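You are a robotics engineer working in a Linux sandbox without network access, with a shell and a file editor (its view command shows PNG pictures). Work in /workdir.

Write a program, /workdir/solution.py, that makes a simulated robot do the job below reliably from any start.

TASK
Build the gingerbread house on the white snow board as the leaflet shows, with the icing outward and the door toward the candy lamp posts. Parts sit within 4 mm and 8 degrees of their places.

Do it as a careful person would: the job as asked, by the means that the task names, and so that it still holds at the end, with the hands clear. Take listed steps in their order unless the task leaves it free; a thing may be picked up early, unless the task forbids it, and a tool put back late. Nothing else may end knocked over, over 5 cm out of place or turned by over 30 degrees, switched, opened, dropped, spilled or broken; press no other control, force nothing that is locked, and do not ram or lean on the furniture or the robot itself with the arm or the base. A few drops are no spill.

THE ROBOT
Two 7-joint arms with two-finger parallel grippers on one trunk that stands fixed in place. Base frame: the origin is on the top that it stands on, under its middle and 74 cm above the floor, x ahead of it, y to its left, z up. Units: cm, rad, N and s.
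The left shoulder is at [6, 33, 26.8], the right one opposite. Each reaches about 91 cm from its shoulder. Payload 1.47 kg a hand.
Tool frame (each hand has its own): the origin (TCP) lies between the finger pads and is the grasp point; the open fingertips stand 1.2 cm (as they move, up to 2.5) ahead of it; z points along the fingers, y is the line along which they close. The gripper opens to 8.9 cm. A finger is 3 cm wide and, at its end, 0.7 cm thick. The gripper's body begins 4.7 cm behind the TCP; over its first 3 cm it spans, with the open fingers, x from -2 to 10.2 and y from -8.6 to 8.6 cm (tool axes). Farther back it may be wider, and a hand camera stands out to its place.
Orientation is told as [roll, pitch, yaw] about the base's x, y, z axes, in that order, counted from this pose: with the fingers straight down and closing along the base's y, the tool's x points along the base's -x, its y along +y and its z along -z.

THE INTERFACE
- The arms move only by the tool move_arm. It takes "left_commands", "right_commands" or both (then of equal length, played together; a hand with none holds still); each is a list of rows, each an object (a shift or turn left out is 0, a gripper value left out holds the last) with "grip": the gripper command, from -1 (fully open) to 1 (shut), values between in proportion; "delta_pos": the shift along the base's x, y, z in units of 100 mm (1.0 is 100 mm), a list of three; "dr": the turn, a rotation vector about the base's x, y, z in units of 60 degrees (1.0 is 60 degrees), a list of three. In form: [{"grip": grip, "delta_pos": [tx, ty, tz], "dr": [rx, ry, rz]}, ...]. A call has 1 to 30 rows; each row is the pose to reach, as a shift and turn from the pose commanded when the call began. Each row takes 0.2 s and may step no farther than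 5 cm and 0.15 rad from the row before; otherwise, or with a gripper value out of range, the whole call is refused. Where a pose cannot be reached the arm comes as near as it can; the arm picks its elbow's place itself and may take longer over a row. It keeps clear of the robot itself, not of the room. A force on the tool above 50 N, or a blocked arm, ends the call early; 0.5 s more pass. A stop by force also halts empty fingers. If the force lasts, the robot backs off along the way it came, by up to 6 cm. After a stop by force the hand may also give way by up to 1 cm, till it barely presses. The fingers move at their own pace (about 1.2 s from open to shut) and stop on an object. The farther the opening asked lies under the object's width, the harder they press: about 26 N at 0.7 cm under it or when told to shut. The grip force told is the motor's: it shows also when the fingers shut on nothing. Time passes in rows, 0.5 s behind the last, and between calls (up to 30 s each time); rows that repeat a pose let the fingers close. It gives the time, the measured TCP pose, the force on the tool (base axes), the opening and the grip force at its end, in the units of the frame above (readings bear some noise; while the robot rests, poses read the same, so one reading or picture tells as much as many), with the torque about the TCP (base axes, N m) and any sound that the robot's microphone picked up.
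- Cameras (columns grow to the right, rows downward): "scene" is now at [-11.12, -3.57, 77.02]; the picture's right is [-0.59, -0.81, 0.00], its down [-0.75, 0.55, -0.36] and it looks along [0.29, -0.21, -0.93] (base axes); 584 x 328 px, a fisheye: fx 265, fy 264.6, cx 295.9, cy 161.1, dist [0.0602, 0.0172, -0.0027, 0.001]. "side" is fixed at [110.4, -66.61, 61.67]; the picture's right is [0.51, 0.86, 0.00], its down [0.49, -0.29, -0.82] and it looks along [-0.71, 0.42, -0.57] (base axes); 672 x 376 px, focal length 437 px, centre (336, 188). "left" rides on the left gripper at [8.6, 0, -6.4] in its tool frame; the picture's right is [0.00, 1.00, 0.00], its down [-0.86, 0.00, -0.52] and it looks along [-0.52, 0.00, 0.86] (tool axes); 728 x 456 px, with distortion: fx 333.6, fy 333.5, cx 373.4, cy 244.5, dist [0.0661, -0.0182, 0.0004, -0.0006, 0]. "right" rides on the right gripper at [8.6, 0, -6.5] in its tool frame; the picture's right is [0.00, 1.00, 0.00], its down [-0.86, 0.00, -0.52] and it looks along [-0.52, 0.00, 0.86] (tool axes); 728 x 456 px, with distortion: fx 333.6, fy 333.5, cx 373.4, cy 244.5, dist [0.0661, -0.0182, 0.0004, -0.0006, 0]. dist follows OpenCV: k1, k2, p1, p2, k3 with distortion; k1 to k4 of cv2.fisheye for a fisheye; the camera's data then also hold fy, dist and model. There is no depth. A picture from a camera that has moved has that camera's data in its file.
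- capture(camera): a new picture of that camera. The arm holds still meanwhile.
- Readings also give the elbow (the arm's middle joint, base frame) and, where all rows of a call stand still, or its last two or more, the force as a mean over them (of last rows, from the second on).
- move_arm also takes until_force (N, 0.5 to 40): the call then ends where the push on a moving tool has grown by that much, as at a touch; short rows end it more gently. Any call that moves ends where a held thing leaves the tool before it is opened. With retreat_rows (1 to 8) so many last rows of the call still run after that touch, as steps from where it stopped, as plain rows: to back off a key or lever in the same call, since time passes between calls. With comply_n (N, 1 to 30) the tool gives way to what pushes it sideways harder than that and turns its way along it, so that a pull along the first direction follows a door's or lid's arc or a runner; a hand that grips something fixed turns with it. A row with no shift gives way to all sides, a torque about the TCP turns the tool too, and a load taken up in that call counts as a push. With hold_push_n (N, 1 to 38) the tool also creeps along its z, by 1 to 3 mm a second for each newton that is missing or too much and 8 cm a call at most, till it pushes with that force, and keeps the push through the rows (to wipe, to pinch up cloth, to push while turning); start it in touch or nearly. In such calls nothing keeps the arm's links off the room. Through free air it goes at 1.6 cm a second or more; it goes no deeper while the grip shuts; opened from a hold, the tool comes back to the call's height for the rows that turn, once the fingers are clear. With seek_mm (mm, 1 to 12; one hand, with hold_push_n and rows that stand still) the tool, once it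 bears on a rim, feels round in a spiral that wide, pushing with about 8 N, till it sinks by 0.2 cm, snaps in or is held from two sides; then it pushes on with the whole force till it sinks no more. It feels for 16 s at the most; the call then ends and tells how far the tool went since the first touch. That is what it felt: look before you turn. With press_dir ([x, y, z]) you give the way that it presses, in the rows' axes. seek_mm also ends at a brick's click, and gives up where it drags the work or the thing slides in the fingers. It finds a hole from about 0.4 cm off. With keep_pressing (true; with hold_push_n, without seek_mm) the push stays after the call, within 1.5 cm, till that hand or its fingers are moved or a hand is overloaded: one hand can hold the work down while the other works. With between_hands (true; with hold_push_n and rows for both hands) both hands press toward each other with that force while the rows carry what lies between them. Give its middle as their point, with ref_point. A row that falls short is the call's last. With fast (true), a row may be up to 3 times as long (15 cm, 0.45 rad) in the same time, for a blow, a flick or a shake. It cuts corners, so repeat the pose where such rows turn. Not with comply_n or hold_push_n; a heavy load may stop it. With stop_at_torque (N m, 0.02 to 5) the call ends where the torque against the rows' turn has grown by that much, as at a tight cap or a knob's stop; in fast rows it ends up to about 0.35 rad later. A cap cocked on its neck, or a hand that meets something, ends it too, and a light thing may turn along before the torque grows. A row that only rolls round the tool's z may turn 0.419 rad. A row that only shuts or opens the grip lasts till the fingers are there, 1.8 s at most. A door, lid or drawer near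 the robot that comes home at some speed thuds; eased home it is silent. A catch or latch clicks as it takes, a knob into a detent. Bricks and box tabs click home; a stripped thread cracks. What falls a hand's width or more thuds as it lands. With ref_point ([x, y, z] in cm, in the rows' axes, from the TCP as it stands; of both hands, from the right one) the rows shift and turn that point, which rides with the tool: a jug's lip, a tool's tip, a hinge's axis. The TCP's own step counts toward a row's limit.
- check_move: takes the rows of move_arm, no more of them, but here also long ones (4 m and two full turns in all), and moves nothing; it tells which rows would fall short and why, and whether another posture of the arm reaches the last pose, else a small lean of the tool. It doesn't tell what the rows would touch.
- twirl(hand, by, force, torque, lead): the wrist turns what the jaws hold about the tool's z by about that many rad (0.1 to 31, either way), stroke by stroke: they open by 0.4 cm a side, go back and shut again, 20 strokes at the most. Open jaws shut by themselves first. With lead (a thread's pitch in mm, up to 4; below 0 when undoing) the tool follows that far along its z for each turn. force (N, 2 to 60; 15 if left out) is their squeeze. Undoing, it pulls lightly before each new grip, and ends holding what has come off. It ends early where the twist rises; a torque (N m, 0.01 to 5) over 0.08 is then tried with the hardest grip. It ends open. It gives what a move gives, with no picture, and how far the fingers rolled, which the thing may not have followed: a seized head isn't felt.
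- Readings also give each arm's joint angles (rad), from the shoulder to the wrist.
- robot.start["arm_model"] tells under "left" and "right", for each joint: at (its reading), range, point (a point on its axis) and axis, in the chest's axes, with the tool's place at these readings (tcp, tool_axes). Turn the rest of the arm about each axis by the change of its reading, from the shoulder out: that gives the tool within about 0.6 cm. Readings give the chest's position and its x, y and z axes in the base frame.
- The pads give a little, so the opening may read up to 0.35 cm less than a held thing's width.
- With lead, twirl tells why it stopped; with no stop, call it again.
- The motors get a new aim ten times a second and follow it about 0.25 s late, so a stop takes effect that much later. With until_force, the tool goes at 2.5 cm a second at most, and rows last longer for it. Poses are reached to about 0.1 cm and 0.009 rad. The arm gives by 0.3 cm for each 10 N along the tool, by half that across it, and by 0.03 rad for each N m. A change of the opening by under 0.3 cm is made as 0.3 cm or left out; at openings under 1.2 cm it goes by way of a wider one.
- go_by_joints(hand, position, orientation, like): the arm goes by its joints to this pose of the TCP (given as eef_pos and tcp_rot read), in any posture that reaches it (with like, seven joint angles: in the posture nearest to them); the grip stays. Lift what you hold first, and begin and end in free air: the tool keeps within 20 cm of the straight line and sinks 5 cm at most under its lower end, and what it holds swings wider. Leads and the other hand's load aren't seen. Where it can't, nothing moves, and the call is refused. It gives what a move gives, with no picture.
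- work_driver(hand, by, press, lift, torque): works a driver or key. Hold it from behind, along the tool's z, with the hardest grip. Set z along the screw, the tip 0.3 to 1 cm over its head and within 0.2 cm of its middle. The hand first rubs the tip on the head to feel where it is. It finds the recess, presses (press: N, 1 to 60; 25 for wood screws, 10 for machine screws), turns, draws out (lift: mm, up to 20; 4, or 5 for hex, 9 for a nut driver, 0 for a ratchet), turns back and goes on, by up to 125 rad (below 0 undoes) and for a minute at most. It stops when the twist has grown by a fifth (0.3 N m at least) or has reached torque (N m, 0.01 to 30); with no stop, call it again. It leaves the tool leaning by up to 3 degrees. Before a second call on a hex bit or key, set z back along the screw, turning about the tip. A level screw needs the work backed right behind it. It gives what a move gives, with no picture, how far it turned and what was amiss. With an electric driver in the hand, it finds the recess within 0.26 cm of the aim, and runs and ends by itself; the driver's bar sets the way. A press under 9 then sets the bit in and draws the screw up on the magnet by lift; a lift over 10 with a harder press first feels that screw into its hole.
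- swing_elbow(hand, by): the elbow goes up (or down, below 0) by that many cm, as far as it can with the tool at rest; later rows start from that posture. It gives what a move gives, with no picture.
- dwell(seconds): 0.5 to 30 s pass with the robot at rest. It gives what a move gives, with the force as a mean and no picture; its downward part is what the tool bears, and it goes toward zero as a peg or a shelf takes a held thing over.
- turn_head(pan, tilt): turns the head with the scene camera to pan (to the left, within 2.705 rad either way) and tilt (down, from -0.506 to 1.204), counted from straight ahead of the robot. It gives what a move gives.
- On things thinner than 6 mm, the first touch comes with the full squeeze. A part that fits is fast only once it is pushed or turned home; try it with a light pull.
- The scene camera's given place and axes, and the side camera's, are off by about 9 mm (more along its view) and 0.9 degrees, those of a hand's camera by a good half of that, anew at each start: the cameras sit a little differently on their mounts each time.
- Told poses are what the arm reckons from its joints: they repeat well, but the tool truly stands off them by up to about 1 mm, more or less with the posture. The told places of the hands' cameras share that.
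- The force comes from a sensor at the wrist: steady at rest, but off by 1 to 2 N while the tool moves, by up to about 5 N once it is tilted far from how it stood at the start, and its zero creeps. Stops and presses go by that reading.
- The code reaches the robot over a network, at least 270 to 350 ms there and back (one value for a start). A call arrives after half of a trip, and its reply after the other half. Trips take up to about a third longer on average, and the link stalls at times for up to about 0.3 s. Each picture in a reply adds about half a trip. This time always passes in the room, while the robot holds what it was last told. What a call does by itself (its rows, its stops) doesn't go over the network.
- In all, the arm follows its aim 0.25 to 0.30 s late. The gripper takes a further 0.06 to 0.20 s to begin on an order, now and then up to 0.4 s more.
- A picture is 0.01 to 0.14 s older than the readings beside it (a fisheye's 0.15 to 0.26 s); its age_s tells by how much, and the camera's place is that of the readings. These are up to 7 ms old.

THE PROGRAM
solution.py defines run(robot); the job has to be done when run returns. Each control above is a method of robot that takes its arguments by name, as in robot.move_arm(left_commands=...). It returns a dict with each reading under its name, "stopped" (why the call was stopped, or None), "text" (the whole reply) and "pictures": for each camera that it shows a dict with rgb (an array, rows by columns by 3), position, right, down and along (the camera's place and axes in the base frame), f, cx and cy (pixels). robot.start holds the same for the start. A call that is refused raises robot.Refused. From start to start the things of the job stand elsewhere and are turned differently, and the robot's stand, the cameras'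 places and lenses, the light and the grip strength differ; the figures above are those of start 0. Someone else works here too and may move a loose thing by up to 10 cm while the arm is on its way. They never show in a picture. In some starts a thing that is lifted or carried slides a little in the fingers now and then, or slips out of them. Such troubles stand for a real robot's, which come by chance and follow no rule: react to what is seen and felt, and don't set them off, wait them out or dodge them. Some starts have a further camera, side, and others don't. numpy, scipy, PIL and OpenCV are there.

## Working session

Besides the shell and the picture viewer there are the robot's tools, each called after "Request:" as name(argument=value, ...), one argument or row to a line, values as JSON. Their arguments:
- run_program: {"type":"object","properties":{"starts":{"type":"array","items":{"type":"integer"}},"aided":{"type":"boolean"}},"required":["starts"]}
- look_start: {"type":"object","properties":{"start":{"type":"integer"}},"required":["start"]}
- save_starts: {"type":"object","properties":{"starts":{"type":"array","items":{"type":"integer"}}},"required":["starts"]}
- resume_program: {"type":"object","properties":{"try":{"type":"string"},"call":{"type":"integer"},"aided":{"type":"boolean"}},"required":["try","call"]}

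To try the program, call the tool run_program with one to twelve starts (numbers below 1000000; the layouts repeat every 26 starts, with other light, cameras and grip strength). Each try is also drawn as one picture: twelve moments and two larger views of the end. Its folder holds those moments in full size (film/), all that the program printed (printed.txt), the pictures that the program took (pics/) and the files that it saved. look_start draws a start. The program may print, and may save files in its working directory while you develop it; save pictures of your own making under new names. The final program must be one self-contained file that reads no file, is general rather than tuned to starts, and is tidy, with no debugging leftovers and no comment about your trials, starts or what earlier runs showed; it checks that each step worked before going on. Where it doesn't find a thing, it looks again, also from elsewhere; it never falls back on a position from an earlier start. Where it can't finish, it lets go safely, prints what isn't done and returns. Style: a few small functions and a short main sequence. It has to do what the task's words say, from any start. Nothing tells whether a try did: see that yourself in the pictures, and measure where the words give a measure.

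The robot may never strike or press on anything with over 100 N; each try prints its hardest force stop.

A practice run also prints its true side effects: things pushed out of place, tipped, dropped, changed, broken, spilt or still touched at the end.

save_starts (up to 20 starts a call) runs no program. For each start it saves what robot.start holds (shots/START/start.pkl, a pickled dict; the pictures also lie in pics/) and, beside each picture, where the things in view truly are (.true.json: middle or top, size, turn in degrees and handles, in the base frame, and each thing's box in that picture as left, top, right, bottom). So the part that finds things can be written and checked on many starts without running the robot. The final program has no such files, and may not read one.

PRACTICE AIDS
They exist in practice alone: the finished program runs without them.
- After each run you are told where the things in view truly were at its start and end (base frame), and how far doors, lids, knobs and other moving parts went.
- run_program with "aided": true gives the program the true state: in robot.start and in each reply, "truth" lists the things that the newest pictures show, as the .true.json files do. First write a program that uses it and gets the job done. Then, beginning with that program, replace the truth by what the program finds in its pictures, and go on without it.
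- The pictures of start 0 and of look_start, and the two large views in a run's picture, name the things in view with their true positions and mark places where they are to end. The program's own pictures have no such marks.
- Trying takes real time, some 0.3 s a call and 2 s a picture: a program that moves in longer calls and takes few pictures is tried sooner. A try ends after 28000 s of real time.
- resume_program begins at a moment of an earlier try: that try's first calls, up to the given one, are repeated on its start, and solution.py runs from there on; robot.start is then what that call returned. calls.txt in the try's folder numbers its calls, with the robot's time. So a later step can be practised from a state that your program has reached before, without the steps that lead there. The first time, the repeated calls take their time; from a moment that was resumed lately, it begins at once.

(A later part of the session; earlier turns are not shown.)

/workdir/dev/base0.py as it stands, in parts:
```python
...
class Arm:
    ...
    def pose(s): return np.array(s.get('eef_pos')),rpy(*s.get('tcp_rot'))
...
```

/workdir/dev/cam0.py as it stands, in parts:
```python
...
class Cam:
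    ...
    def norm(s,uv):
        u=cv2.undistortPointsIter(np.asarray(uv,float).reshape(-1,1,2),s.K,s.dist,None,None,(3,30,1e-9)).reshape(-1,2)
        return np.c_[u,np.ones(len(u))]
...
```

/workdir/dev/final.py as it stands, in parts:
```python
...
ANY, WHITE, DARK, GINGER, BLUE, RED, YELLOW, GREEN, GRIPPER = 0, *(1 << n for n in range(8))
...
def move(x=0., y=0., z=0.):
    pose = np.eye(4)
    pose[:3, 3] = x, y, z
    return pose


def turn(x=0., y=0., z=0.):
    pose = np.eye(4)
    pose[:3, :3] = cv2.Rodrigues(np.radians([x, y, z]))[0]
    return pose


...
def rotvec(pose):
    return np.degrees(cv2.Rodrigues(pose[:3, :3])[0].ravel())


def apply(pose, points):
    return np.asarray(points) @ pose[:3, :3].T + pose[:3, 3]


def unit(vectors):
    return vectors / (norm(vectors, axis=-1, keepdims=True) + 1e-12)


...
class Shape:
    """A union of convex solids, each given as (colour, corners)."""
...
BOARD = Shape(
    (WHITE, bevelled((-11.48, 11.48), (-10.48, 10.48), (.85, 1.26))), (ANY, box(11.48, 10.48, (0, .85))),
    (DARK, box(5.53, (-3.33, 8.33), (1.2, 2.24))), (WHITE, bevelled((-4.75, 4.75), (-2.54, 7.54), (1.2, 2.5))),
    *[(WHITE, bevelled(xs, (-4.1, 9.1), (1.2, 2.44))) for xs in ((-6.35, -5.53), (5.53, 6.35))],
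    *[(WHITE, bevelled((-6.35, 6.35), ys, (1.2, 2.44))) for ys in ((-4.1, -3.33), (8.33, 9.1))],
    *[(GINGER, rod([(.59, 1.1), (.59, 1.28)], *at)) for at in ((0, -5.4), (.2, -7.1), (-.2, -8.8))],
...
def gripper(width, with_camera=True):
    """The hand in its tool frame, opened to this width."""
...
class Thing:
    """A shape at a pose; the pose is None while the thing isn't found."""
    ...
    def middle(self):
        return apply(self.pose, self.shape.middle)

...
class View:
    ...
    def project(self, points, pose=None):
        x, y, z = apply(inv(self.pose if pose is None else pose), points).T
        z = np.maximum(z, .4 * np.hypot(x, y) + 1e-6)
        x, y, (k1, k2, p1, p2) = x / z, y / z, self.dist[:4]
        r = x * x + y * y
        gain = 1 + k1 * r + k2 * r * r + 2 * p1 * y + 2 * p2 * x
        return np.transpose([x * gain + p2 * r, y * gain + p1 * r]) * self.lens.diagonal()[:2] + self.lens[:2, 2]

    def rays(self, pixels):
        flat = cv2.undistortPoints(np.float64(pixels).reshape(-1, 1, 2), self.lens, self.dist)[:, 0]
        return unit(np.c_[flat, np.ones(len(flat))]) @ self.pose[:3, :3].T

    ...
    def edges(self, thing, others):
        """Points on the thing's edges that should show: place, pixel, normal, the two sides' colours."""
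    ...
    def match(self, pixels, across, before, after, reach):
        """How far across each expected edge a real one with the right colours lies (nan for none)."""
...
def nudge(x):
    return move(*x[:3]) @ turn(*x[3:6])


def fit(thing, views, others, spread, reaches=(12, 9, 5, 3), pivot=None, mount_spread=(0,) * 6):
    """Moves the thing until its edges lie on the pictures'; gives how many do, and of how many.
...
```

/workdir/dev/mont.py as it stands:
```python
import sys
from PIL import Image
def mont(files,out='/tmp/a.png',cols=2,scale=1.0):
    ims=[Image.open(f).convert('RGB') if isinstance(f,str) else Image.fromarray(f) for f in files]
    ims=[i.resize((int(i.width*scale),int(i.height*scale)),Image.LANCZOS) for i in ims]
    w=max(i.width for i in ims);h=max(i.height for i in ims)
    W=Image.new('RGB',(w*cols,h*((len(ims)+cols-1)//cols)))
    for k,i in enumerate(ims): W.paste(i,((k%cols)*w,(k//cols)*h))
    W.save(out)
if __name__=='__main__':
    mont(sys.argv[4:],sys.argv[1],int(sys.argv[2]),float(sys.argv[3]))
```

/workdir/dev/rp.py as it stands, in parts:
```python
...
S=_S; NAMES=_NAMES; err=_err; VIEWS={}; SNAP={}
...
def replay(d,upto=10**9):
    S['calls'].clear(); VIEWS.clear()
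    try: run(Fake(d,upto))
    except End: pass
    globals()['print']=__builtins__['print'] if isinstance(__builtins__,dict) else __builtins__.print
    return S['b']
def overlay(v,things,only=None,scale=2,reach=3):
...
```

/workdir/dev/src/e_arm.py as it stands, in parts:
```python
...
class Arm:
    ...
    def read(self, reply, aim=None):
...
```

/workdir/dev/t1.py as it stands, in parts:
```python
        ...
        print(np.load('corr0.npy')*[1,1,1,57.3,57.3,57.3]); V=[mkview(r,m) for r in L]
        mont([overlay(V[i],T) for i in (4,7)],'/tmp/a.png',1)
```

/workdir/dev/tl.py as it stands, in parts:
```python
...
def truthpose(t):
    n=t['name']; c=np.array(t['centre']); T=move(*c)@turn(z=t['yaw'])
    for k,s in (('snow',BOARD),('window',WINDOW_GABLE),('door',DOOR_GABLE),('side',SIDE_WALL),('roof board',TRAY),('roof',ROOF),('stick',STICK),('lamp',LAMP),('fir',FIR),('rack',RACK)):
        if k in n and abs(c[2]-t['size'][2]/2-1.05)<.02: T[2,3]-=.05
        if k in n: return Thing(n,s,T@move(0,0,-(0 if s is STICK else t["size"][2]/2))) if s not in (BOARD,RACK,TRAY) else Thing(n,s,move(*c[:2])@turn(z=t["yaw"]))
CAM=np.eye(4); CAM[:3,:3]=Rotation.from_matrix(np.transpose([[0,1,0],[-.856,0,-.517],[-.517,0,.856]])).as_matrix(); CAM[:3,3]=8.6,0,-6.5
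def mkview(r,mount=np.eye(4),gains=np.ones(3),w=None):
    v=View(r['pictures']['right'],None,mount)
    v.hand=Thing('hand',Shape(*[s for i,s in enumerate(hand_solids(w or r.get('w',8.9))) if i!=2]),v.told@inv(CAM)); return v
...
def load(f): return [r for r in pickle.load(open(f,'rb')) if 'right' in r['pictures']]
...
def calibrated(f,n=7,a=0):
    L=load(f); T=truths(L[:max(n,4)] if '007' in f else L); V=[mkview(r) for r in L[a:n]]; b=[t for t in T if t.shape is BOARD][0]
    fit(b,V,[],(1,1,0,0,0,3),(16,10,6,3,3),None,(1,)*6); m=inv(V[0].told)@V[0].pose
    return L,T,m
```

```bash
cd /workdir/runs; grep -v "best\( \w*\) \[(.*37s" 011_start4/out.txt | sed -n '18,150p' | cut -c1-170
```

```text
[18 38s]   track window (266, 392) at(23.5 -6.9 6.6) tilt 0 ERR(-0.0 -0.1 0.1) ttilt 0
[22 57s] PLAN window drawback [0] tcp (-0.6 0.0 8.2) z (0.34 0.00 -0.94) pick lean/twist (0 -20) 288 put (-1 20) 163 cpu 8
[27 70s]   track window (59, 68) at(23.5 -6.9 6.5) tilt 0 ERR(-0.0 -0.1 0.0) ttilt 0
[29 74s]   track window (110, 144) at(23.5 -6.8 6.6) tilt 1 ERR(-0.0 -0.0 0.1) ttilt 0
[31 80s]   grip 0.2 0.6 23.4
[35 91s]   best window [(27, 52), (22, 42), (22, 50)] at(48.6 -14.9 10.0) tilt 1 ERR(0.0 -0.1 -1.2) ttilt 0
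[35 91s]   track board (199, 228) at(49.1 -23.1 1.2) tilt 0 ERR(0.0 -0.1 0.1) ttilt 0
[35 91s]   load grip (-0.63 -0.05 9.44) (0.339 -0.009 -0.941) w 0.6
[38 94s]   best window [(25, 50), (24, 50), (24, 50)] at(48.7 -15.1 8.1) tilt 0 ERR(0.0 -0.1 -1.5) ttilt 1
[38 94s]   track board (202, 218) at(49.1 -23.1 1.2) tilt 0 ERR(0.0 -0.1 0.1) ttilt 0
[38 94s]   load grip (-0.65 -0.06 9.85) (0.335 -0.010 -0.942) w 0.6
[41 100s]   best window [(27, 44), (26, 44), (26, 49)] at(48.8 -15.1 6.6) tilt 0 ERR(-0.0 -0.1 -1.5) ttilt 1
[41 100s]   track board (184, 201) at(49.1 -23.0 1.2) tilt 0 ERR(0.0 -0.0 0.1) ttilt 0
[41 100s]   load grip (-0.67 -0.06 9.82) (0.329 -0.012 -0.944) w 0.6
[50 120s]   track board (1002, 1078) at(49.1 -23.1 1.2) tilt 0 ERR(0.0 -0.1 0.1) ttilt 0
[50 120s]   track window (287, 393) at(48.7 -15.0 6.8) tilt 0 ERR(0.0 -0.0 0.1) ttilt 0
[52 125s] INSPECT [0.21]
[53 125s] PLAN door drawback [0] tcp (0.6 -0.0 8.2) z (-0.34 0.00 -0.94) pick lean/twist (0 20) 142 put (-1 20) 175 cpu 9
[56 132s]   track door (48, 59) at(23.5 -12.5 6.6) tilt 0 ERR(0.0 -0.1 0.1) ttilt 0
[58 135s]   track door (100, 122) at(23.5 -12.5 6.6) tilt 0 ERR(0.0 -0.1 0.1) ttilt 0
[60 142s]   grip 0.2 0.6 25.7
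[63 148s]   best door [(40, 67), (20, 46), (18, 40)] at(49.2 -26.5 9.6) tilt 0 ERR(0.0 -0.1 -1.5) ttilt 1
[63 148s]   track board (196, 231) at(49.1 -23.0 1.2) tilt 0 ERR(0.0 -0.0 0.1) ttilt 0
[63 148s]   load grip (0.65 0.07 9.76) (-0.342 0.000 -0.940) w 0.6
[66 151s]   best door [(19, 45), (18, 43), (12, 39)] at(49.3 -25.9 8.5) tilt 0 ERR(-0.0 -0.1 -1.5) ttilt 1
[66 151s]   track board (198, 237) at(49.1 -23.0 1.2) tilt 0 ERR(0.0 -0.0 0.1) ttilt 0
[66 151s]   load grip (0.70 0.07 9.82) (-0.338 -0.001 -0.941) w 0.6
[69 157s]   best door [(43, 62), (40, 58), (30, 64)] at(49.3 -25.9 6.4) tilt 0 ERR(-0.1 -0.1 -1.7) ttilt 1
[69 157s]   track board (177, 235) at(49.2 -23.0 1.2) tilt 0 ERR(0.1 -0.0 0.1) ttilt 0
[69 157s]   load grip (0.70 0.08 9.90) (-0.341 -0.001 -0.940) w 0.6
[78 177s]   track board (781, 901) at(49.1 -23.1 1.2) tilt 0 ERR(-0.0 -0.1 0.1) ttilt 0
[78 177s]   track door (172, 434) at(49.0 -25.9 6.8) tilt 2 ERR(0.1 0.0 -0.4) ttilt 5
[78 177s]   track window (296, 392) at(48.7 -15.0 6.7) tilt 0 ERR(0.0 -0.0 0.0) ttilt 0
[79 180s] INSPECT [0.23, 0.74]
[80 180s] PLAN side drawback [0.5] tcp (0.0 -0.0 5.1) z (-0.00 0.00 -1.00) pick lean/twist (-1 -0) 139 put (-0 -0) 258 cpu 11
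[83 187s]   track side (56, 65) at(23.5 -18.1 4.2) tilt 0 ERR(-0.0 -0.1 -0.0) ttilt 0
[85 190s]   track side (95, 106) at(23.5 -18.1 4.2) tilt 0 ERR(-0.0 -0.1 -0.0) ttilt 0
[87 197s]   grip 0.2 0.6 26.7
[90 204s]   best side [(25, 35), (23, 35), (19, 39)] at(54.1 -20.5 14.3) tilt 1 ERR(0.0 -0.2 -0.0) ttilt 0
[90 204s]   track board (168, 187) at(49.1 -23.0 1.2) tilt 0 ERR(-0.0 -0.0 0.1) ttilt 0
[90 204s]   load grip (0.04 0.02 5.18) (0.007 -0.003 -1.000) w 0.6
[94 213s]   best side [(7, 7), (6, 9), (4, 6)] at(54.2 -20.2 4.9) tilt 1 ERR(0.1 -0.1 -1.3) ttilt 0
[94 213s]   track board (121, 127) at(49.1 -23.0 1.2) tilt 0 ERR(0.0 -0.0 0.1) ttilt 0
[94 213s]   load grip (0.06 0.01 6.44) (-0.004 -0.003 -1.000) w 0.6
[97 220s]   best side [(2, 4), (1, 2), (2, 6)] None
[97 220s]   track board (107, 120) at(49.1 -23.0 1.2) tilt 0 ERR(0.0 -0.0 0.1) ttilt 0
[97 220s]   load grip (0.06 0.01 6.44) (-0.004 -0.003 -1.000) w 0.6
[106 239s]   track board (726, 863) at(49.1 -23.1 1.2) tilt 0 ERR(0.0 -0.1 0.1) ttilt 0
[106 239s]   track side (97, 181) at(54.1 -20.3 4.3) tilt 0 ERR(0.0 -0.1 -0.1) ttilt 0
[106 239s]   track door (199, 423) at(48.9 -25.9 6.9) tilt 2 ERR(0.0 0.0 -0.3) ttilt 5
[106 239s]   track window (276, 380) at(48.7 -15.0 6.7) tilt 0 ERR(0.0 -0.0 0.0) ttilt 0
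[108 244s] INSPECT [0.26, 1.06, 0.06]
[109 244s] PLAN door drawback [0] tcp (0.6 -0.0 8.2) z (-0.34 0.00 -0.94) pick lean/twist (-2 18) 175 put (-1 20) 175 cpu 12
[112 251s]   track door (40, 59) at(49.0 -26.0 6.9) tilt 3 ERR(0.1 -0.1 -0.3) ttilt 5
[114 255s]   track door (68, 116) at(49.0 -26.0 6.9) tilt 2 ERR(0.1 -0.1 -0.3) ttilt 5
[116 261s]   grip 0.2 0.55 27.2
[119 266s]   best door [(24, 42), (20, 42), (17, 44)] at(49.2 -26.5 11.0) tilt 1 ERR(-0.0 -0.2 -0.4) ttilt 3
[119 266s]   track board (171, 220) at(49.2 -23.0 1.2) tilt 0 ERR(0.1 -0.0 0.1) ttilt 0
[119 266s]   load grip (0.58 0.07 8.37) (-0.330 0.001 -0.944) w 0.55
[122 270s]   best door [(19, 40), (19, 41), (7, 39)] at(49.3 -26.0 8.6) tilt 0 ERR(0.0 -0.1 -0.4) ttilt 4
[122 270s]   track board (171, 232) at(49.2 -23.0 1.2) tilt 0 ERR(0.1 -0.0 0.1) ttilt 0
[122 270s]   load grip (0.60 0.05 8.39) (-0.320 -0.005 -0.947) w 0.55
[124 275s] stop: stopped in row 12 (right hand): the force on the tool changed by as much as was asked; the F [-0.8, -0.3, 0.6]
[125 277s] stop: stopped in row 3 (right hand): the force on the tool changed by as much as was asked; the  F [-1.1, -0.1, 0.9]
[125 277s]   feel left 0.52 z 9.95
[126 277s]   best door [(25, 62), (25, 62), (20, 66)] at(49.4 -25.9 5.9) tilt 0 ERR(0.0 -0.0 -1.6) ttilt 4
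[126 277s]   track board (166, 223) at(49.2 -23.0 1.2) tilt 0 ERR(0.1 -0.0 0.1) ttilt 0
[126 277s]   load grip (0.57 0.03 9.51) (-0.323 -0.003 -0.947) w 0.55
[130 282s]   best door [(31, 85), (5, 40), (12, 68)] at(49.3 -26.0 8.7) tilt 0 ERR(-0.1 -0.1 -1.4) ttilt 4
[130 282s]   track board (183, 240) at(49.2 -23.0 1.2) tilt 0 ERR(0.1 -0.0 0.1) ttilt 0
[130 282s]   load grip (0.58 0.05 9.34) (-0.321 -0.010 -0.947) w 0.55
[133 287s]   best door [(20, 63), (20, 64), (19, 64)] at(49.4 -26.0 6.4) tilt 0 ERR(0.1 -0.1 -1.5) ttilt 4
[133 287s]   track board (174, 236) at(49.2 -23.0 1.2) tilt 0 ERR(0.1 -0.0 0.1) ttilt 0
[133 287s]   load grip (0.57 0.08 9.51) (-0.321 -0.001 -0.947) w 0.55
[142 307s]   track board (739, 861) at(49.1 -23.1 1.2) tilt 0 ERR(0.0 -0.1 0.1) ttilt 0
[142 307s]   track side (99, 185) at(54.1 -20.3 4.3) tilt 1 ERR(-0.0 -0.1 -0.1) ttilt 0
[142 307s]   track door (160, 430) at(49.2 -25.8 6.7) tilt 1 ERR(-0.0 0.1 -0.6) ttilt 7
[142 307s]   track window (272, 380) at(48.7 -15.0 6.7) tilt 0 ERR(0.0 -0.0 0.0) ttilt 0
[143 310s] INSPECT [0.27, 0.45, 0.17]
[144 310s] PLAN side drawback [0] tcp (0.0 -0.0 5.1) z (-0.21 0.00 -0.98) pick lean/twist (-0 12) 157 put (12 1) 82 cpu 13
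[147 317s]   track side (43, 53) at(23.5 -23.7 4.2) tilt 0 ERR(-0.0 -0.1 -0.0) ttilt 0
[149 320s]   track side (88, 106) at(23.5 -23.7 4.2) tilt 0 ERR(-0.0 -0.1 -0.0) ttilt 0
[151 327s]   grip 0.2 0.64 26.5
[154 333s]   best side [(16, 23), (16, 23), (13, 31)] at(43.9 -20.8 14.3) tilt 0 ERR(-0.0 -0.0 -0.0) ttilt 0
[154 333s]   track board (63, 81) at(49.1 -23.1 1.2) tilt 0 ERR(0.0 -0.1 0.1) ttilt 0
[154 333s]   load grip (0.05 0.02 5.19) (-0.213 0.001 -0.977) w 0.6
[158 342s]   best side [(7, 8), (4, 4), (4, 6)] at(43.8 -20.9 4.9) tilt 0 ERR(0.0 0.0 -1.3) ttilt 0
[158 342s]   track board (38, 66) at(49.1 -23.1 1.2) tilt 0 ERR(0.0 -0.1 0.1) ttilt 0
[158 342s]   load grip (0.06 0.02 6.43) (-0.214 0.001 -0.977) w 0.6
[161 349s]   best side [(3, 3), (1, 3), (0, 3)] at(43.8 -20.8 4.1) tilt 0 ERR(-0.1 -0.0 -1.4) ttilt 0
[161 349s]   track board (32, 66) at(49.1 -23.1 1.2) tilt 0 ERR(0.0 -0.1 0.1) ttilt 0
[161 349s]   load grip (0.06 0.02 6.41) (-0.214 0.001 -0.977) w 0.6
[171 372s]   track board (685, 836) at(49.1 -23.1 1.2) tilt 0 ERR(0.0 -0.1 0.1) ttilt 0
[171 372s]   track side (91, 176) at(54.1 -20.2 4.3) tilt 1 ERR(0.0 -0.0 -0.1) ttilt 0
[171 372s]   track side (116, 118) at(43.9 -20.8 4.4) tilt 1 ERR(-0.0 -0.1 -0.0) ttilt 0
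[171 372s]   track door (151, 422) at(49.2 -25.8 6.7) tilt 1 ERR(-0.0 0.1 -0.6) ttilt 7
[171 372s]   track window (271, 371) at(48.7 -15.0 6.7) tilt 0 ERR(0.0 -0.0 0.0) ttilt 0
[172 376s] INSPECT [0.23, 0.48, 0.24, 0.16]
[173 376s] PLAN roof drawback [0.5] tcp (0.4 0.0 3.6) z (0.21 0.00 -0.98) pick lean/twist (12 0) 83 put (1 -28) 158 cpu 14
[176 381s]   track roof (108, 126) at(72.5 -20.3 2.3) tilt 0 ERR(0.0 -0.1 -0.0) ttilt 0
[178 385s]   track roof (211, 250) at(72.5 -20.3 2.2) tilt 0 ERR(0.0 -0.1 -0.1) ttilt 0
[180 392s]   grip 1.45 1.91 15.8
[184 400s]   best roof [(60, 105), (60, 105), (59, 105)] at(44.7 -20.8 13.8) tilt 40 ERR(0.0 -0.1 -0.7) ttilt 40
[184 400s]   track board (83, 103) at(49.1 -23.1 1.2) tilt 0 ERR(-0.0 -0.1 0.1) ttilt 0
[184 400s]   load grip (-0.13 -0.05 4.13) (0.200 -0.009 -0.980) w 1.91
[187 404s]   best roof [(59, 107), (58, 107), (57, 107)] at(44.8 -20.8 12.0) tilt 40 ERR(0.1 -0.1 -0.8) ttilt 40
[187 404s]   track board (73, 110) at(49.0 -23.1 1.2) tilt 0 ERR(-0.1 -0.1 0.1) ttilt 0
[187 404s]   load grip (-0.14 -0.07 4.20) (0.204 -0.005 -0.979) w 1.91
[190 408s]   best roof [(47, 105), (45, 105), (44, 104)] at(44.5 -20.8 10.4) tilt 40 ERR(-0.1 -0.1 -0.7) ttilt 45
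[190 408s]   track board (59, 94) at(49.0 -23.1 1.2) tilt 0 ERR(-0.1 -0.1 0.1) ttilt 0
[190 408s]   load grip (-0.25 -0.08 4.10) (0.203 -0.009 -0.979) w 1.91
[199 429s]   track board (617, 780) at(49.1 -23.0 1.2) tilt 0 ERR(0.0 -0.0 0.1) ttilt 0
[199 429s]   track side (75, 177) at(54.1 -20.2 4.3) tilt 1 ERR(-0.0 -0.0 -0.1) ttilt 0
[199 429s]   track side (7, 7) at(43.9 -20.8 4.4) tilt 1 ERR(-0.0 -0.1 -0.0) ttilt 0
[199 429s]   track door (83, 313) at(49.4 -26.0 6.8) tilt 1 ERR(0.2 0.0 -0.5) ttilt 7
[199 429s]   track window (167, 252) at(48.7 -14.9 6.7) tilt 2 ERR(0.0 -0.0 0.0) ttilt 1
[199 429s]   track roof (238, 419) at(44.5 -20.8 10.9) tilt 42 ERR(0.1 -0.0 -0.0) ttilt 43
[201 434s] INSPECT [0.42, 0.39, 0.25, 0.13, 1.24]
[202 434s] PLAN roof drawback [1.5] tcp (-0.2 0.0 3.7) z (0.41 0.00 -0.91) pick lean/twist (-1 -18) 157 put (1 -16) 162 cpu 15
[205 440s]   track roof (110, 131) at(44.4 -20.8 10.8) tilt 42 ERR(0.0 -0.0 -0.1) ttilt 43
[207 444s]   track roof (218, 258) at(44.4 -20.8 10.8) tilt 42 ERR(0.0 -0.0 -0.1) ttilt 43
[209 450s]   grip 1.45 1.91 15.7
[212 455s]   best roof [(65, 103), (65, 103), (64, 103)] at(44.6 -20.8 14.0) tilt 39 ERR(-0.1 -0.1 -0.6) ttilt 40
[212 455s]   track board (73, 104) at(49.1 -23.1 1.2) tilt 0 ERR(-0.0 -0.1 0.1) ttilt 0
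[212 455s]   load grip (-0.62 -0.07 3.99) (0.394 -0.005 -0.919) w 1.91
[215 458s]   best roof [(65, 102), (64, 103), (32, 109)] at(44.8 -20.8 12.0) tilt 40 ERR(-0.1 -0.1 -0.6) ttilt 41
[215 458s]   track board (54, 86) at(49.1 -23.1 1.2) tilt 0 ERR(0.0 -0.1 0.1) ttilt 0
[215 458s]   load grip (-0.55 -0.02 4.01) (0.391 -0.009 -0.920) w 1.91
[217 463s] stop: stopped in row 11 (right hand): the force on the tool changed by as much as was asked; the F [-1.2, -0.2, -0.3]
[218 464s] stop: stopped in row 2 (right hand): the force on the tool changed by as much as was asked; the  F [-0.9, -0.1, -1.0]
[218 464s]   feel left 0.22 z 13.08
[219 464s]   best roof [(43, 101), (42, 100), (6, 84)] at(44.5 -20.8 10.6) tilt 41 ERR(-0.4 -0.1 -0.6) ttilt 46
[219 464s]   track board (40, 74) at(49.1 -23.1 1.2) tilt 0 ERR(-0.0 -0.1 0.1) ttilt 0
```

```bash
cd /workdir/dev; cat >> rp.py <<'E'
def show(d,ns,name,truthz=True,cols=2,out='/tmp/a.png',scale=1):
    """overlay of the pre-fit estimate (as known when the picture was taken)"""
    ims=[]
    for n in ns:
        b=replay(d,n); v=VIEWS[n]; T=SNAP[n][0]
        only=[t for t in T if NAMES[t.shape] in name]
        im=overlay(v,T,only,scale=2); ims.append(cv2.resize(im,None,fx=.5*scale,fy=.5*scale,interpolation=cv2.INTER_AREA))
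    mont(ims,out,cols)
E
python3 - <<'E'
from rp import *
d='011_start4'
b=replay(d,190); ims=[]
for n in (35,63,69,90,94,184):
    if n not in VIEWS:
        b=replay(d,n+1)
    v=VIEWS[n]; T=SNAP[n][0]; P=v.hand.pose
    t=min(T,key=lambda t:norm(t.middle()-P[:3,3]))
    S['truth']=SNAP[n][1]; print(n,err(t))
    ims.append(overlay(v,T,[t],scale=2)[150:,370:1130])
mont(ims,'/tmp/a.png',3,.75)
E
```

```text
35 at(48.7 -14.7 11.2) tilt 0 ERR(0.1 0.1 -0.0) ttilt 0
63 at(49.2 -26.5 11.2) tilt 0 ERR(0.0 -0.1 0.1) ttilt 1
69 at(49.3 -25.9 6.5) tilt 0 ERR(-0.1 -0.1 -1.6) ttilt 1
90 at(54.1 -20.4 14.3) tilt 0 ERR(0.0 -0.1 0.0) ttilt 0
94 at(54.2 -20.2 6.1) tilt 0 ERR(0.1 -0.1 -0.1) ttilt 0
184 at(44.8 -20.7 14.5) tilt 40 ERR(0.1 -0.0 0.0) ttilt 40
```

View /tmp/a.png

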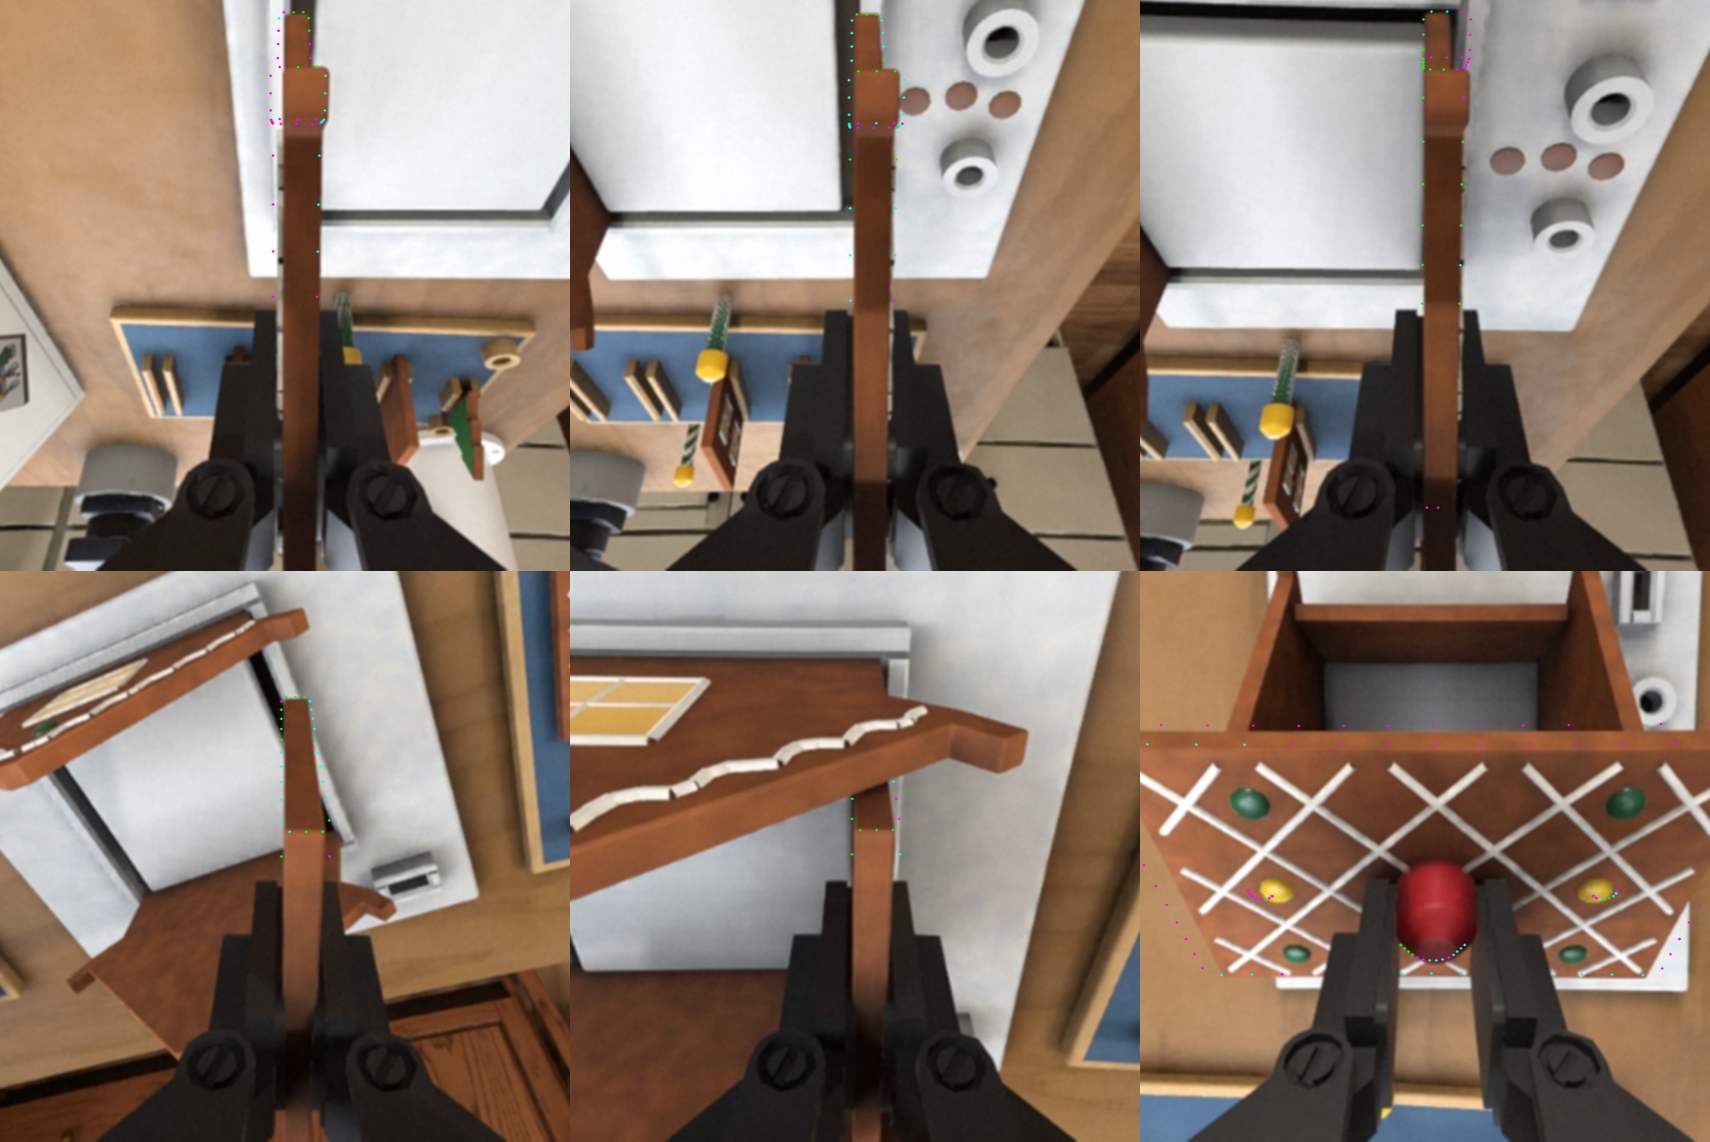

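```bash
cd /workdir/dev; python3 - <<'E'
from rp import *
from scipy.optimize import least_squares
for d in ('011_start4','011_start1','011_start0'):
    b=replay(d,19); m=b.site.mount; V=[VIEWS[k] for k in sorted(VIEWS)]
    print(d,'mount',m[:3,3],rotvec(m),V[0].lens.diagonal(),V[0].dist)
    b=replay(d,100); KS=sorted(VIEWS); V=[VIEWS[k] for k in KS]; B=b.site.board
    for v in V: v.pose=v.told@m
    D=[]
    for k,v in zip(KS,V):
        T=[t for t in SNAP[k][0] if t.shape is not BOARD]
        e=v.edges(B,T)
        if not e: continue
        ms=v.match(*e[1:],5); ok=~np.isnan(ms)
        D.append((v,e[0][ok],e[1][ok]+e[2][ok]*ms[ok,None],e[2][ok]))
    def res(x,usef):
        out=[]
        for v,p,q,a in D:
            px=v.project(apply(B.pose@move(x[6],x[7],x[10]*(usef>1))@turn(z=x[8]),p),v.told@m@nudge(x[:6])); c=v.lens[:2,2]
            out.append((((px-c)*(1+x[9]*.01*(usef>0))+c-q)*a).sum(1))
        return np.concatenate(out+[x*.01])
    for usef in (0,1,2):
        r=least_squares(res,np.zeros(11),args=(usef,),loss='cauchy',f_scale=.7); print('  ',usef,r.x,round(r.cost),len(r.fun))
    print('   dist',[round(norm(v.pose[:3,3]-B.middle())) for v,*_ in D])
E
```

```text
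011_start4 mount [-0.28  0.29 -0.59] [-0.03 -0.12 -0.2 ] [333.6 333.5   1. ] [ 0.07 -0.02  0.   -0.    0.  ]
   0 [ 0.02  0.04  0.02  0.07 -0.04 -0.02 -0.02 -0.02 -0.01  0.    0.  ] 482 5614
   1 [ 0.03  0.03  0.06  0.06 -0.04 -0.01 -0.02 -0.02 -0.01 -0.2   0.  ] 474 5614
   2 [ 0.02 -0.04  0.1  -0.   -0.02 -0.02 -0.03 -0.01  0.01 -0.08 -0.08] 446 5614
   dist [40, 28, 34, 41, 30, 33, 43, 45, 44, 22, 20, 19, 30, 30, 30, 20, 19, 18, 30, 30, 30, 26, 19, 18]
011_start1 mount [ 0.13 -0.41  0.01] [-0.13 -0.16 -0.41] [333.6 333.5   1. ] [ 0.07 -0.02  0.   -0.    0.  ]
window gable: the part doesn't go into its place
   0 [-0.    0.08  0.    0.12 -0.    0.   -0.07  0.    0.04  0.    0.  ] 569 5996
   1 [-0.    0.08 -0.01  0.12 -0.01 -0.   -0.06  0.    0.04  0.08  0.  ] 568 5996
   2 [-0.    0.02  0.02  0.06 -0.01 -0.01 -0.07  0.    0.04  0.17 -0.07] 556 5996
   dist [39, 28, 34, 40, 29, 31, 41, 45, 44, 21, 19, 18, 19, 18, 19, 19, 19, 19, 20, 19, 20, 18, 38, 28, 41, 40]
011_start0 mount [ 0.42  0.   -0.44] [-0.3  -0.    0.21] [333.6 333.5   1. ] [ 0.07 -0.02  0.   -0.    0.  ]
window gable: the part doesn't go into its place
   0 [-0.02  0.04  0.01  0.07  0.01  0.02 -0.03  0.01 -0.04  0.    0.  ] 509 5914
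   1 [-0.02  0.04  0.03  0.06  0.02  0.03 -0.04  0.01 -0.04 -0.11  0.  ] 507 5914
   2 [-0.02 -0.03  0.05 -0.01  0.02  0.02 -0.04  0.01 -0.03  0.02 -0.07] 492 5914
   dist [39, 29, 36, 40, 29, 31, 41, 46, 44, 21, 20, 19, 20, 19, 19, 19, 19, 18, 20, 20, 21, 20, 39, 29, 43, 41, 29]
```

```bash
cd /workdir/runs; for s in 1 0; do grep -E "(best|track) (roof|lamp|stick)" 011_start$s/out.txt | sed -n '6,17p' | cut -c1-150; echo; done; cd ../dev; python3 - <<'E'
from rp import *
d='011_start4'
b=replay(d,185)
for n in (178,184):
    v=VIEWS[n]; print(n,(inv(v.told)@v.pose)[:3,3],(inv(v.hand.pose)@v.told)[:3,3],v.hand.pose[:3,3],[ (t['centre'],t['size'],t['yaw'],t['tilt'],t['foot_top_z']) for t in SNAP[n][1] if 'd roof' in t['name']])
mont([overlay(VIEWS[n],SNAP[n][0],scale=2) for n in (178,184)],'/tmp/a.png',1,.8)
E
```

```text
[106 212s]   track roof (234, 382) at(72.5 -8.5 2.2) tilt 3 ERR(0.0 0.1 -0.1) ttilt 0
[106 212s]   track roof (303, 476) at(72.5 -20.1 2.2) tilt 0 ERR(0.0 0.1 -0.1) ttilt 0
[106 212s]   track stick (91, 181) at(72.5 -29.1 2.4) tilt 52 ERR(0.0 0.1 0.1) ttilt 90
[106 212s]   track lamp (157, 245) at(29.6 -26.6 3.8) tilt 0 ERR(0.0 -0.0 -0.0) ttilt 0
[106 212s]   track lamp (75, 109) at(11.4 -24.1 2.7) tilt 0 ERR(0.0 -0.0 -0.1) ttilt 0
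[292 584s]   track roof (92, 126) at(72.5 -20.1 2.2) tilt 0 ERR(0.0 0.1 -0.1) ttilt 0
[294 587s]   track roof (188, 253) at(72.5 -20.1 2.2) tilt 0 ERR(0.0 0.1 -0.1) ttilt 0
[300 602s]   best roof [(60, 106), (60, 106), (59, 106)] at(46.1 -18.6 13.9) tilt 40 ERR(0.1 0.0 -0.6) ttilt 40
[303 606s]   best roof [(58, 105), (58, 105), (25, 112)] at(46.0 -18.5 12.1) tilt 40 ERR(0.0 0.1 -0.6) ttilt 40
[307 612s]   best roof [(43, 104), (39, 105), (32, 101)] at(45.9 -18.5 10.6) tilt 40 ERR(-0.1 0.0 -0.6) ttilt 45
[316 632s]   track roof (124, 424) at(45.7 -18.5 10.7) tilt 38 ERR(0.2 0.1 -0.1) ttilt 45
[321 641s]   track roof (109, 126) at(45.6 -18.6 10.7) tilt 45 ERR(0.1 0.0 -0.1) ttilt 45

[104 216s]   track roof (292, 439) at(75.2 -21.6 2.3) tilt 0 ERR(-0.0 0.1 -0.0) ttilt 0
[104 216s]   track roof (227, 331) at(75.9 -10.0 2.3) tilt 2 ERR(0.0 0.2 -0.0) ttilt 0
[104 216s]   track stick (102, 154) at(74.6 -30.6 2.3) tilt 1 ERR(-0.0 0.1 0.0) ttilt 90
[104 216s]   track lamp (236, 303) at(34.7 -24.8 1.1) tilt 77 ERR(-0.0 0.1 -0.0) ttilt 77
[104 216s]   track lamp (97, 128) at(22.4 -33.2 2.8) tilt 1 ERR(-0.0 0.0 -0.0) ttilt 0
[300 628s]   track roof (363, 519) at(75.2 -21.6 2.3) tilt 0 ERR(-0.0 0.1 -0.0) ttilt 0
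[300 628s]   track roof (264, 346) at(75.9 -10.0 2.3) tilt 2 ERR(0.0 0.2 -0.0) ttilt 0
[300 628s]   track stick (114, 168) at(74.6 -30.6 2.4) tilt 1 ERR(-0.0 0.1 0.1) ttilt 90
[300 628s]   track lamp (255, 378) at(34.7 -24.6 0.9) tilt 79 ERR(0.1 0.1 -0.1) ttilt 80
[300 628s]   track lamp (133, 167) at(22.4 -33.2 2.7) tilt 1 ERR(-0.0 -0.0 -0.1) ttilt 0
[405 861s]   track roof (320, 462) at(75.2 -21.6 2.3) tilt 0 ERR(-0.0 0.1 -0.0) ttilt 0
[405 861s]   track roof (290, 405) at(75.9 -10.0 2.2) tilt 1 ERR(0.0 0.2 -0.1) ttilt 0

178 [-0.28  0.29 -0.59] [ 8.69  0.02 -6.44] [ 72.54 -20.58   7.57] [([72.5, -8.6, 2.3], [8.3, 13.6, 2.5], 90.0, 0, [1.0, 3.5]), ([72.5, -20.2, 2.3], [8.3, 13.6, 2.5], 90.0, 0, [1.0, 3.5])]
184 [-0.28  0.29 -0.59] [ 8.6   0.08 -6.43] [ 42.99 -20.81  16.16] [([72.5, -8.6, 2.3], [8.3, 13.6, 2.5], 90.0, 0, [1.0, 3.5]), ([44.7, -20.7, 14.5], [8.3, 13.6, 2.5], -177.0, 40, [10.9, 18.1])]
```

View /tmp/a.png

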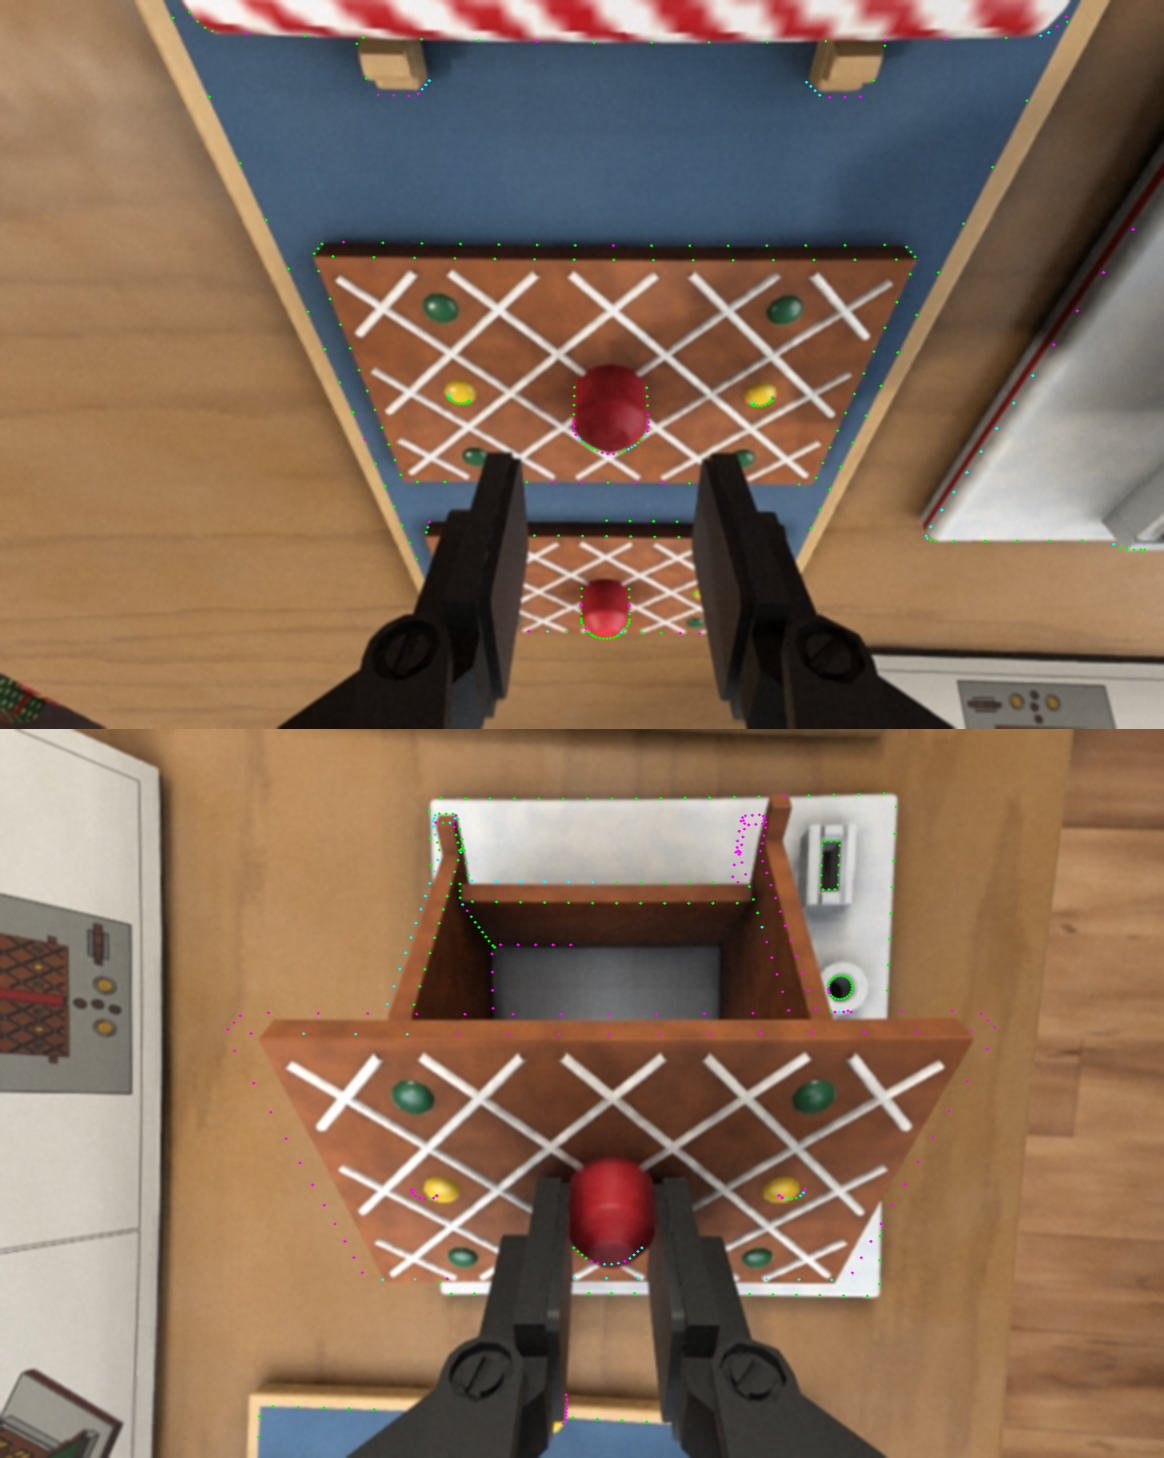

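```bash
cd /workdir/dev; python3 - <<'E'
from tl import *
for f in ('../runs/007_start103/log.pkl','../runs/007_start104/log.pkl'):
  for r in load(f):
    if 'roof' not in r['tag']: continue
    v=mkview(r); n,lab,st,c=cv2.connectedComponentsWithStats(v.classes&YELLOW); k=[i for i in range(1,n) if st[i,4]>60]
    P=v.hand.pose; t=min([t for t in r['truth'] if 'd roof' in t['name']],key=lambda t:norm(t['centre']-P[:3,3]))
    if len(k)==2:
        a,b=v.rays(c[k]); d=4.2/np.tan(np.arccos(a@b)/2); mid=v.pose[:3,3]+unit(a+b)*d
        print(r['tag'],'seen range',round(d,2),'true range',round(norm(t['centre']-v.pose[:3,3]),2),'seen-true',mid-t['centre'],'tool',apply(inv(P),mid),apply(inv(P),t['centre']),r['pictures']['right']['age_s'])
E
```

```text
Traceback (most recent call last):
  File "<stdin>", line 5, in <module>
  File "/workdir/dev/tl.py", line 14, in mkview
    v.hand=Thing('hand',Shape(*[s for i,s in enumerate(hand_solids(w or r.get('w',8.9))) if i!=2]),v.told@inv(CAM)); return v
                                                       ^^^^^^^^^^^
NameError: name 'hand_solids' is not defined
```

```bash
cd /workdir/dev; python3 - <<'E'
s=open('tl.py').read()
s=s.replace("Thing('hand',Shape(*[s for i,s in enumerate(hand_solids(w or r.get('w',8.9))) if i!=2]),v.told@inv(CAM))","Thing(gripper(round(w or r.get('w',8.9),1),False),v.told@inv(CAM))").replace("Thing(n,s,","Thing(s,").replace("fit(b,V,[],(1,1,0,0,0,3),(16,10,6,3,3),None,(1,)*6)","fit(b,V,[],(1,1,0,0,0,3),(16,10,6,3,3),None,(1,)*6)")
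open('tl.py','w').write(s)
from tl import *
for f in ('../runs/007_start103/log.pkl','../runs/007_start104/log.pkl'):
  L,T,m=calibrated(f,3); print(m[:3,3])
  for r in L:
    if 'roof' not in r['tag']: continue
    v=mkview(r,m); n,lab,st,c=cv2.connectedComponentsWithStats(v.classes&YELLOW); k=[i for i in range(1,n) if st[i,4]>60]
    P=v.hand.pose; t=min([t for t in r['truth'] if 'd roof' in t['name']],key=lambda t:norm(t['centre']-P[:3,3]))
    if len(k)==2:
        a,b=v.rays(c[k]); d=4.2/np.tan(np.arccos(a@b)/2); mid=v.pose[:3,3]+unit(a+b)*d
        print(r['tag'],'seen range',round(d,2),'true range',round(norm(t['centre']-v.pose[:3,3]),2),'seen-true',mid-t['centre'],'tool',apply(inv(P),mid),apply(inv(P),t['centre']),r['pictures']['right']['age_s'])
E
```

```text
[0.08 0.25 0.48]
hover roof seen range 19.57 true range 18.64 seen-true [ 0.07 -0.07 -0.97] tool [-0.38  0.05 11.41] [-0.19 -0.03 10.46] 0.043
grasp roof seen range 13.6 true range 11.75 seen-true [-0.18 -0.04 -1.99] tool [-0.67  0.02  4.14] [ 0.01 -0.01  2.27] 0.051
carried roof seen range 13.54 true range 11.89 seen-true [ 1.06  0.21 -1.45] tool [-0.65  0.02  4.09] [-0.07 -0.08  2.38] 0.033
above roof seen range 13.54 true range 11.93 seen-true [ 1.07  0.16 -1.41] tool [-0.65  0.02  4.09] [-0.12 -0.05  2.39] 0.041
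in roof seen range 13.52 true range 11.9 seen-true [ 1.06  0.19 -1.42] tool [-0.64  0.03  4.07] [-0.09 -0.06  2.38] 0.044
done roof seen range 18.15 true range 17.11 seen-true [ 0.59  0.02 -0.93] tool [-1.01  0.28  9.46] [-0.76  0.13  8.39] 0.04
[ 0.3   0.17 -0.54]
done roof seen range 19.62 true range 16.35 seen-true [-6.29 -4.88 -2.22] tool [ 3.96 -1.13 11.93] [-0.87 -3.46  5.64] 0.106
hover roof seen range 20.54 true range 19.63 seen-true [ 0.07 -0.   -0.95] tool [-0.25 -0.22 11.42] [-0.08 -0.22 10.48] 0.127
grasp roof seen range 14.62 true range 12.85 seen-true [-0.11  0.02 -1.92] tool [-0.61 -0.01  4.2 ] [ 0.   -0.02  2.38] 0.107
```

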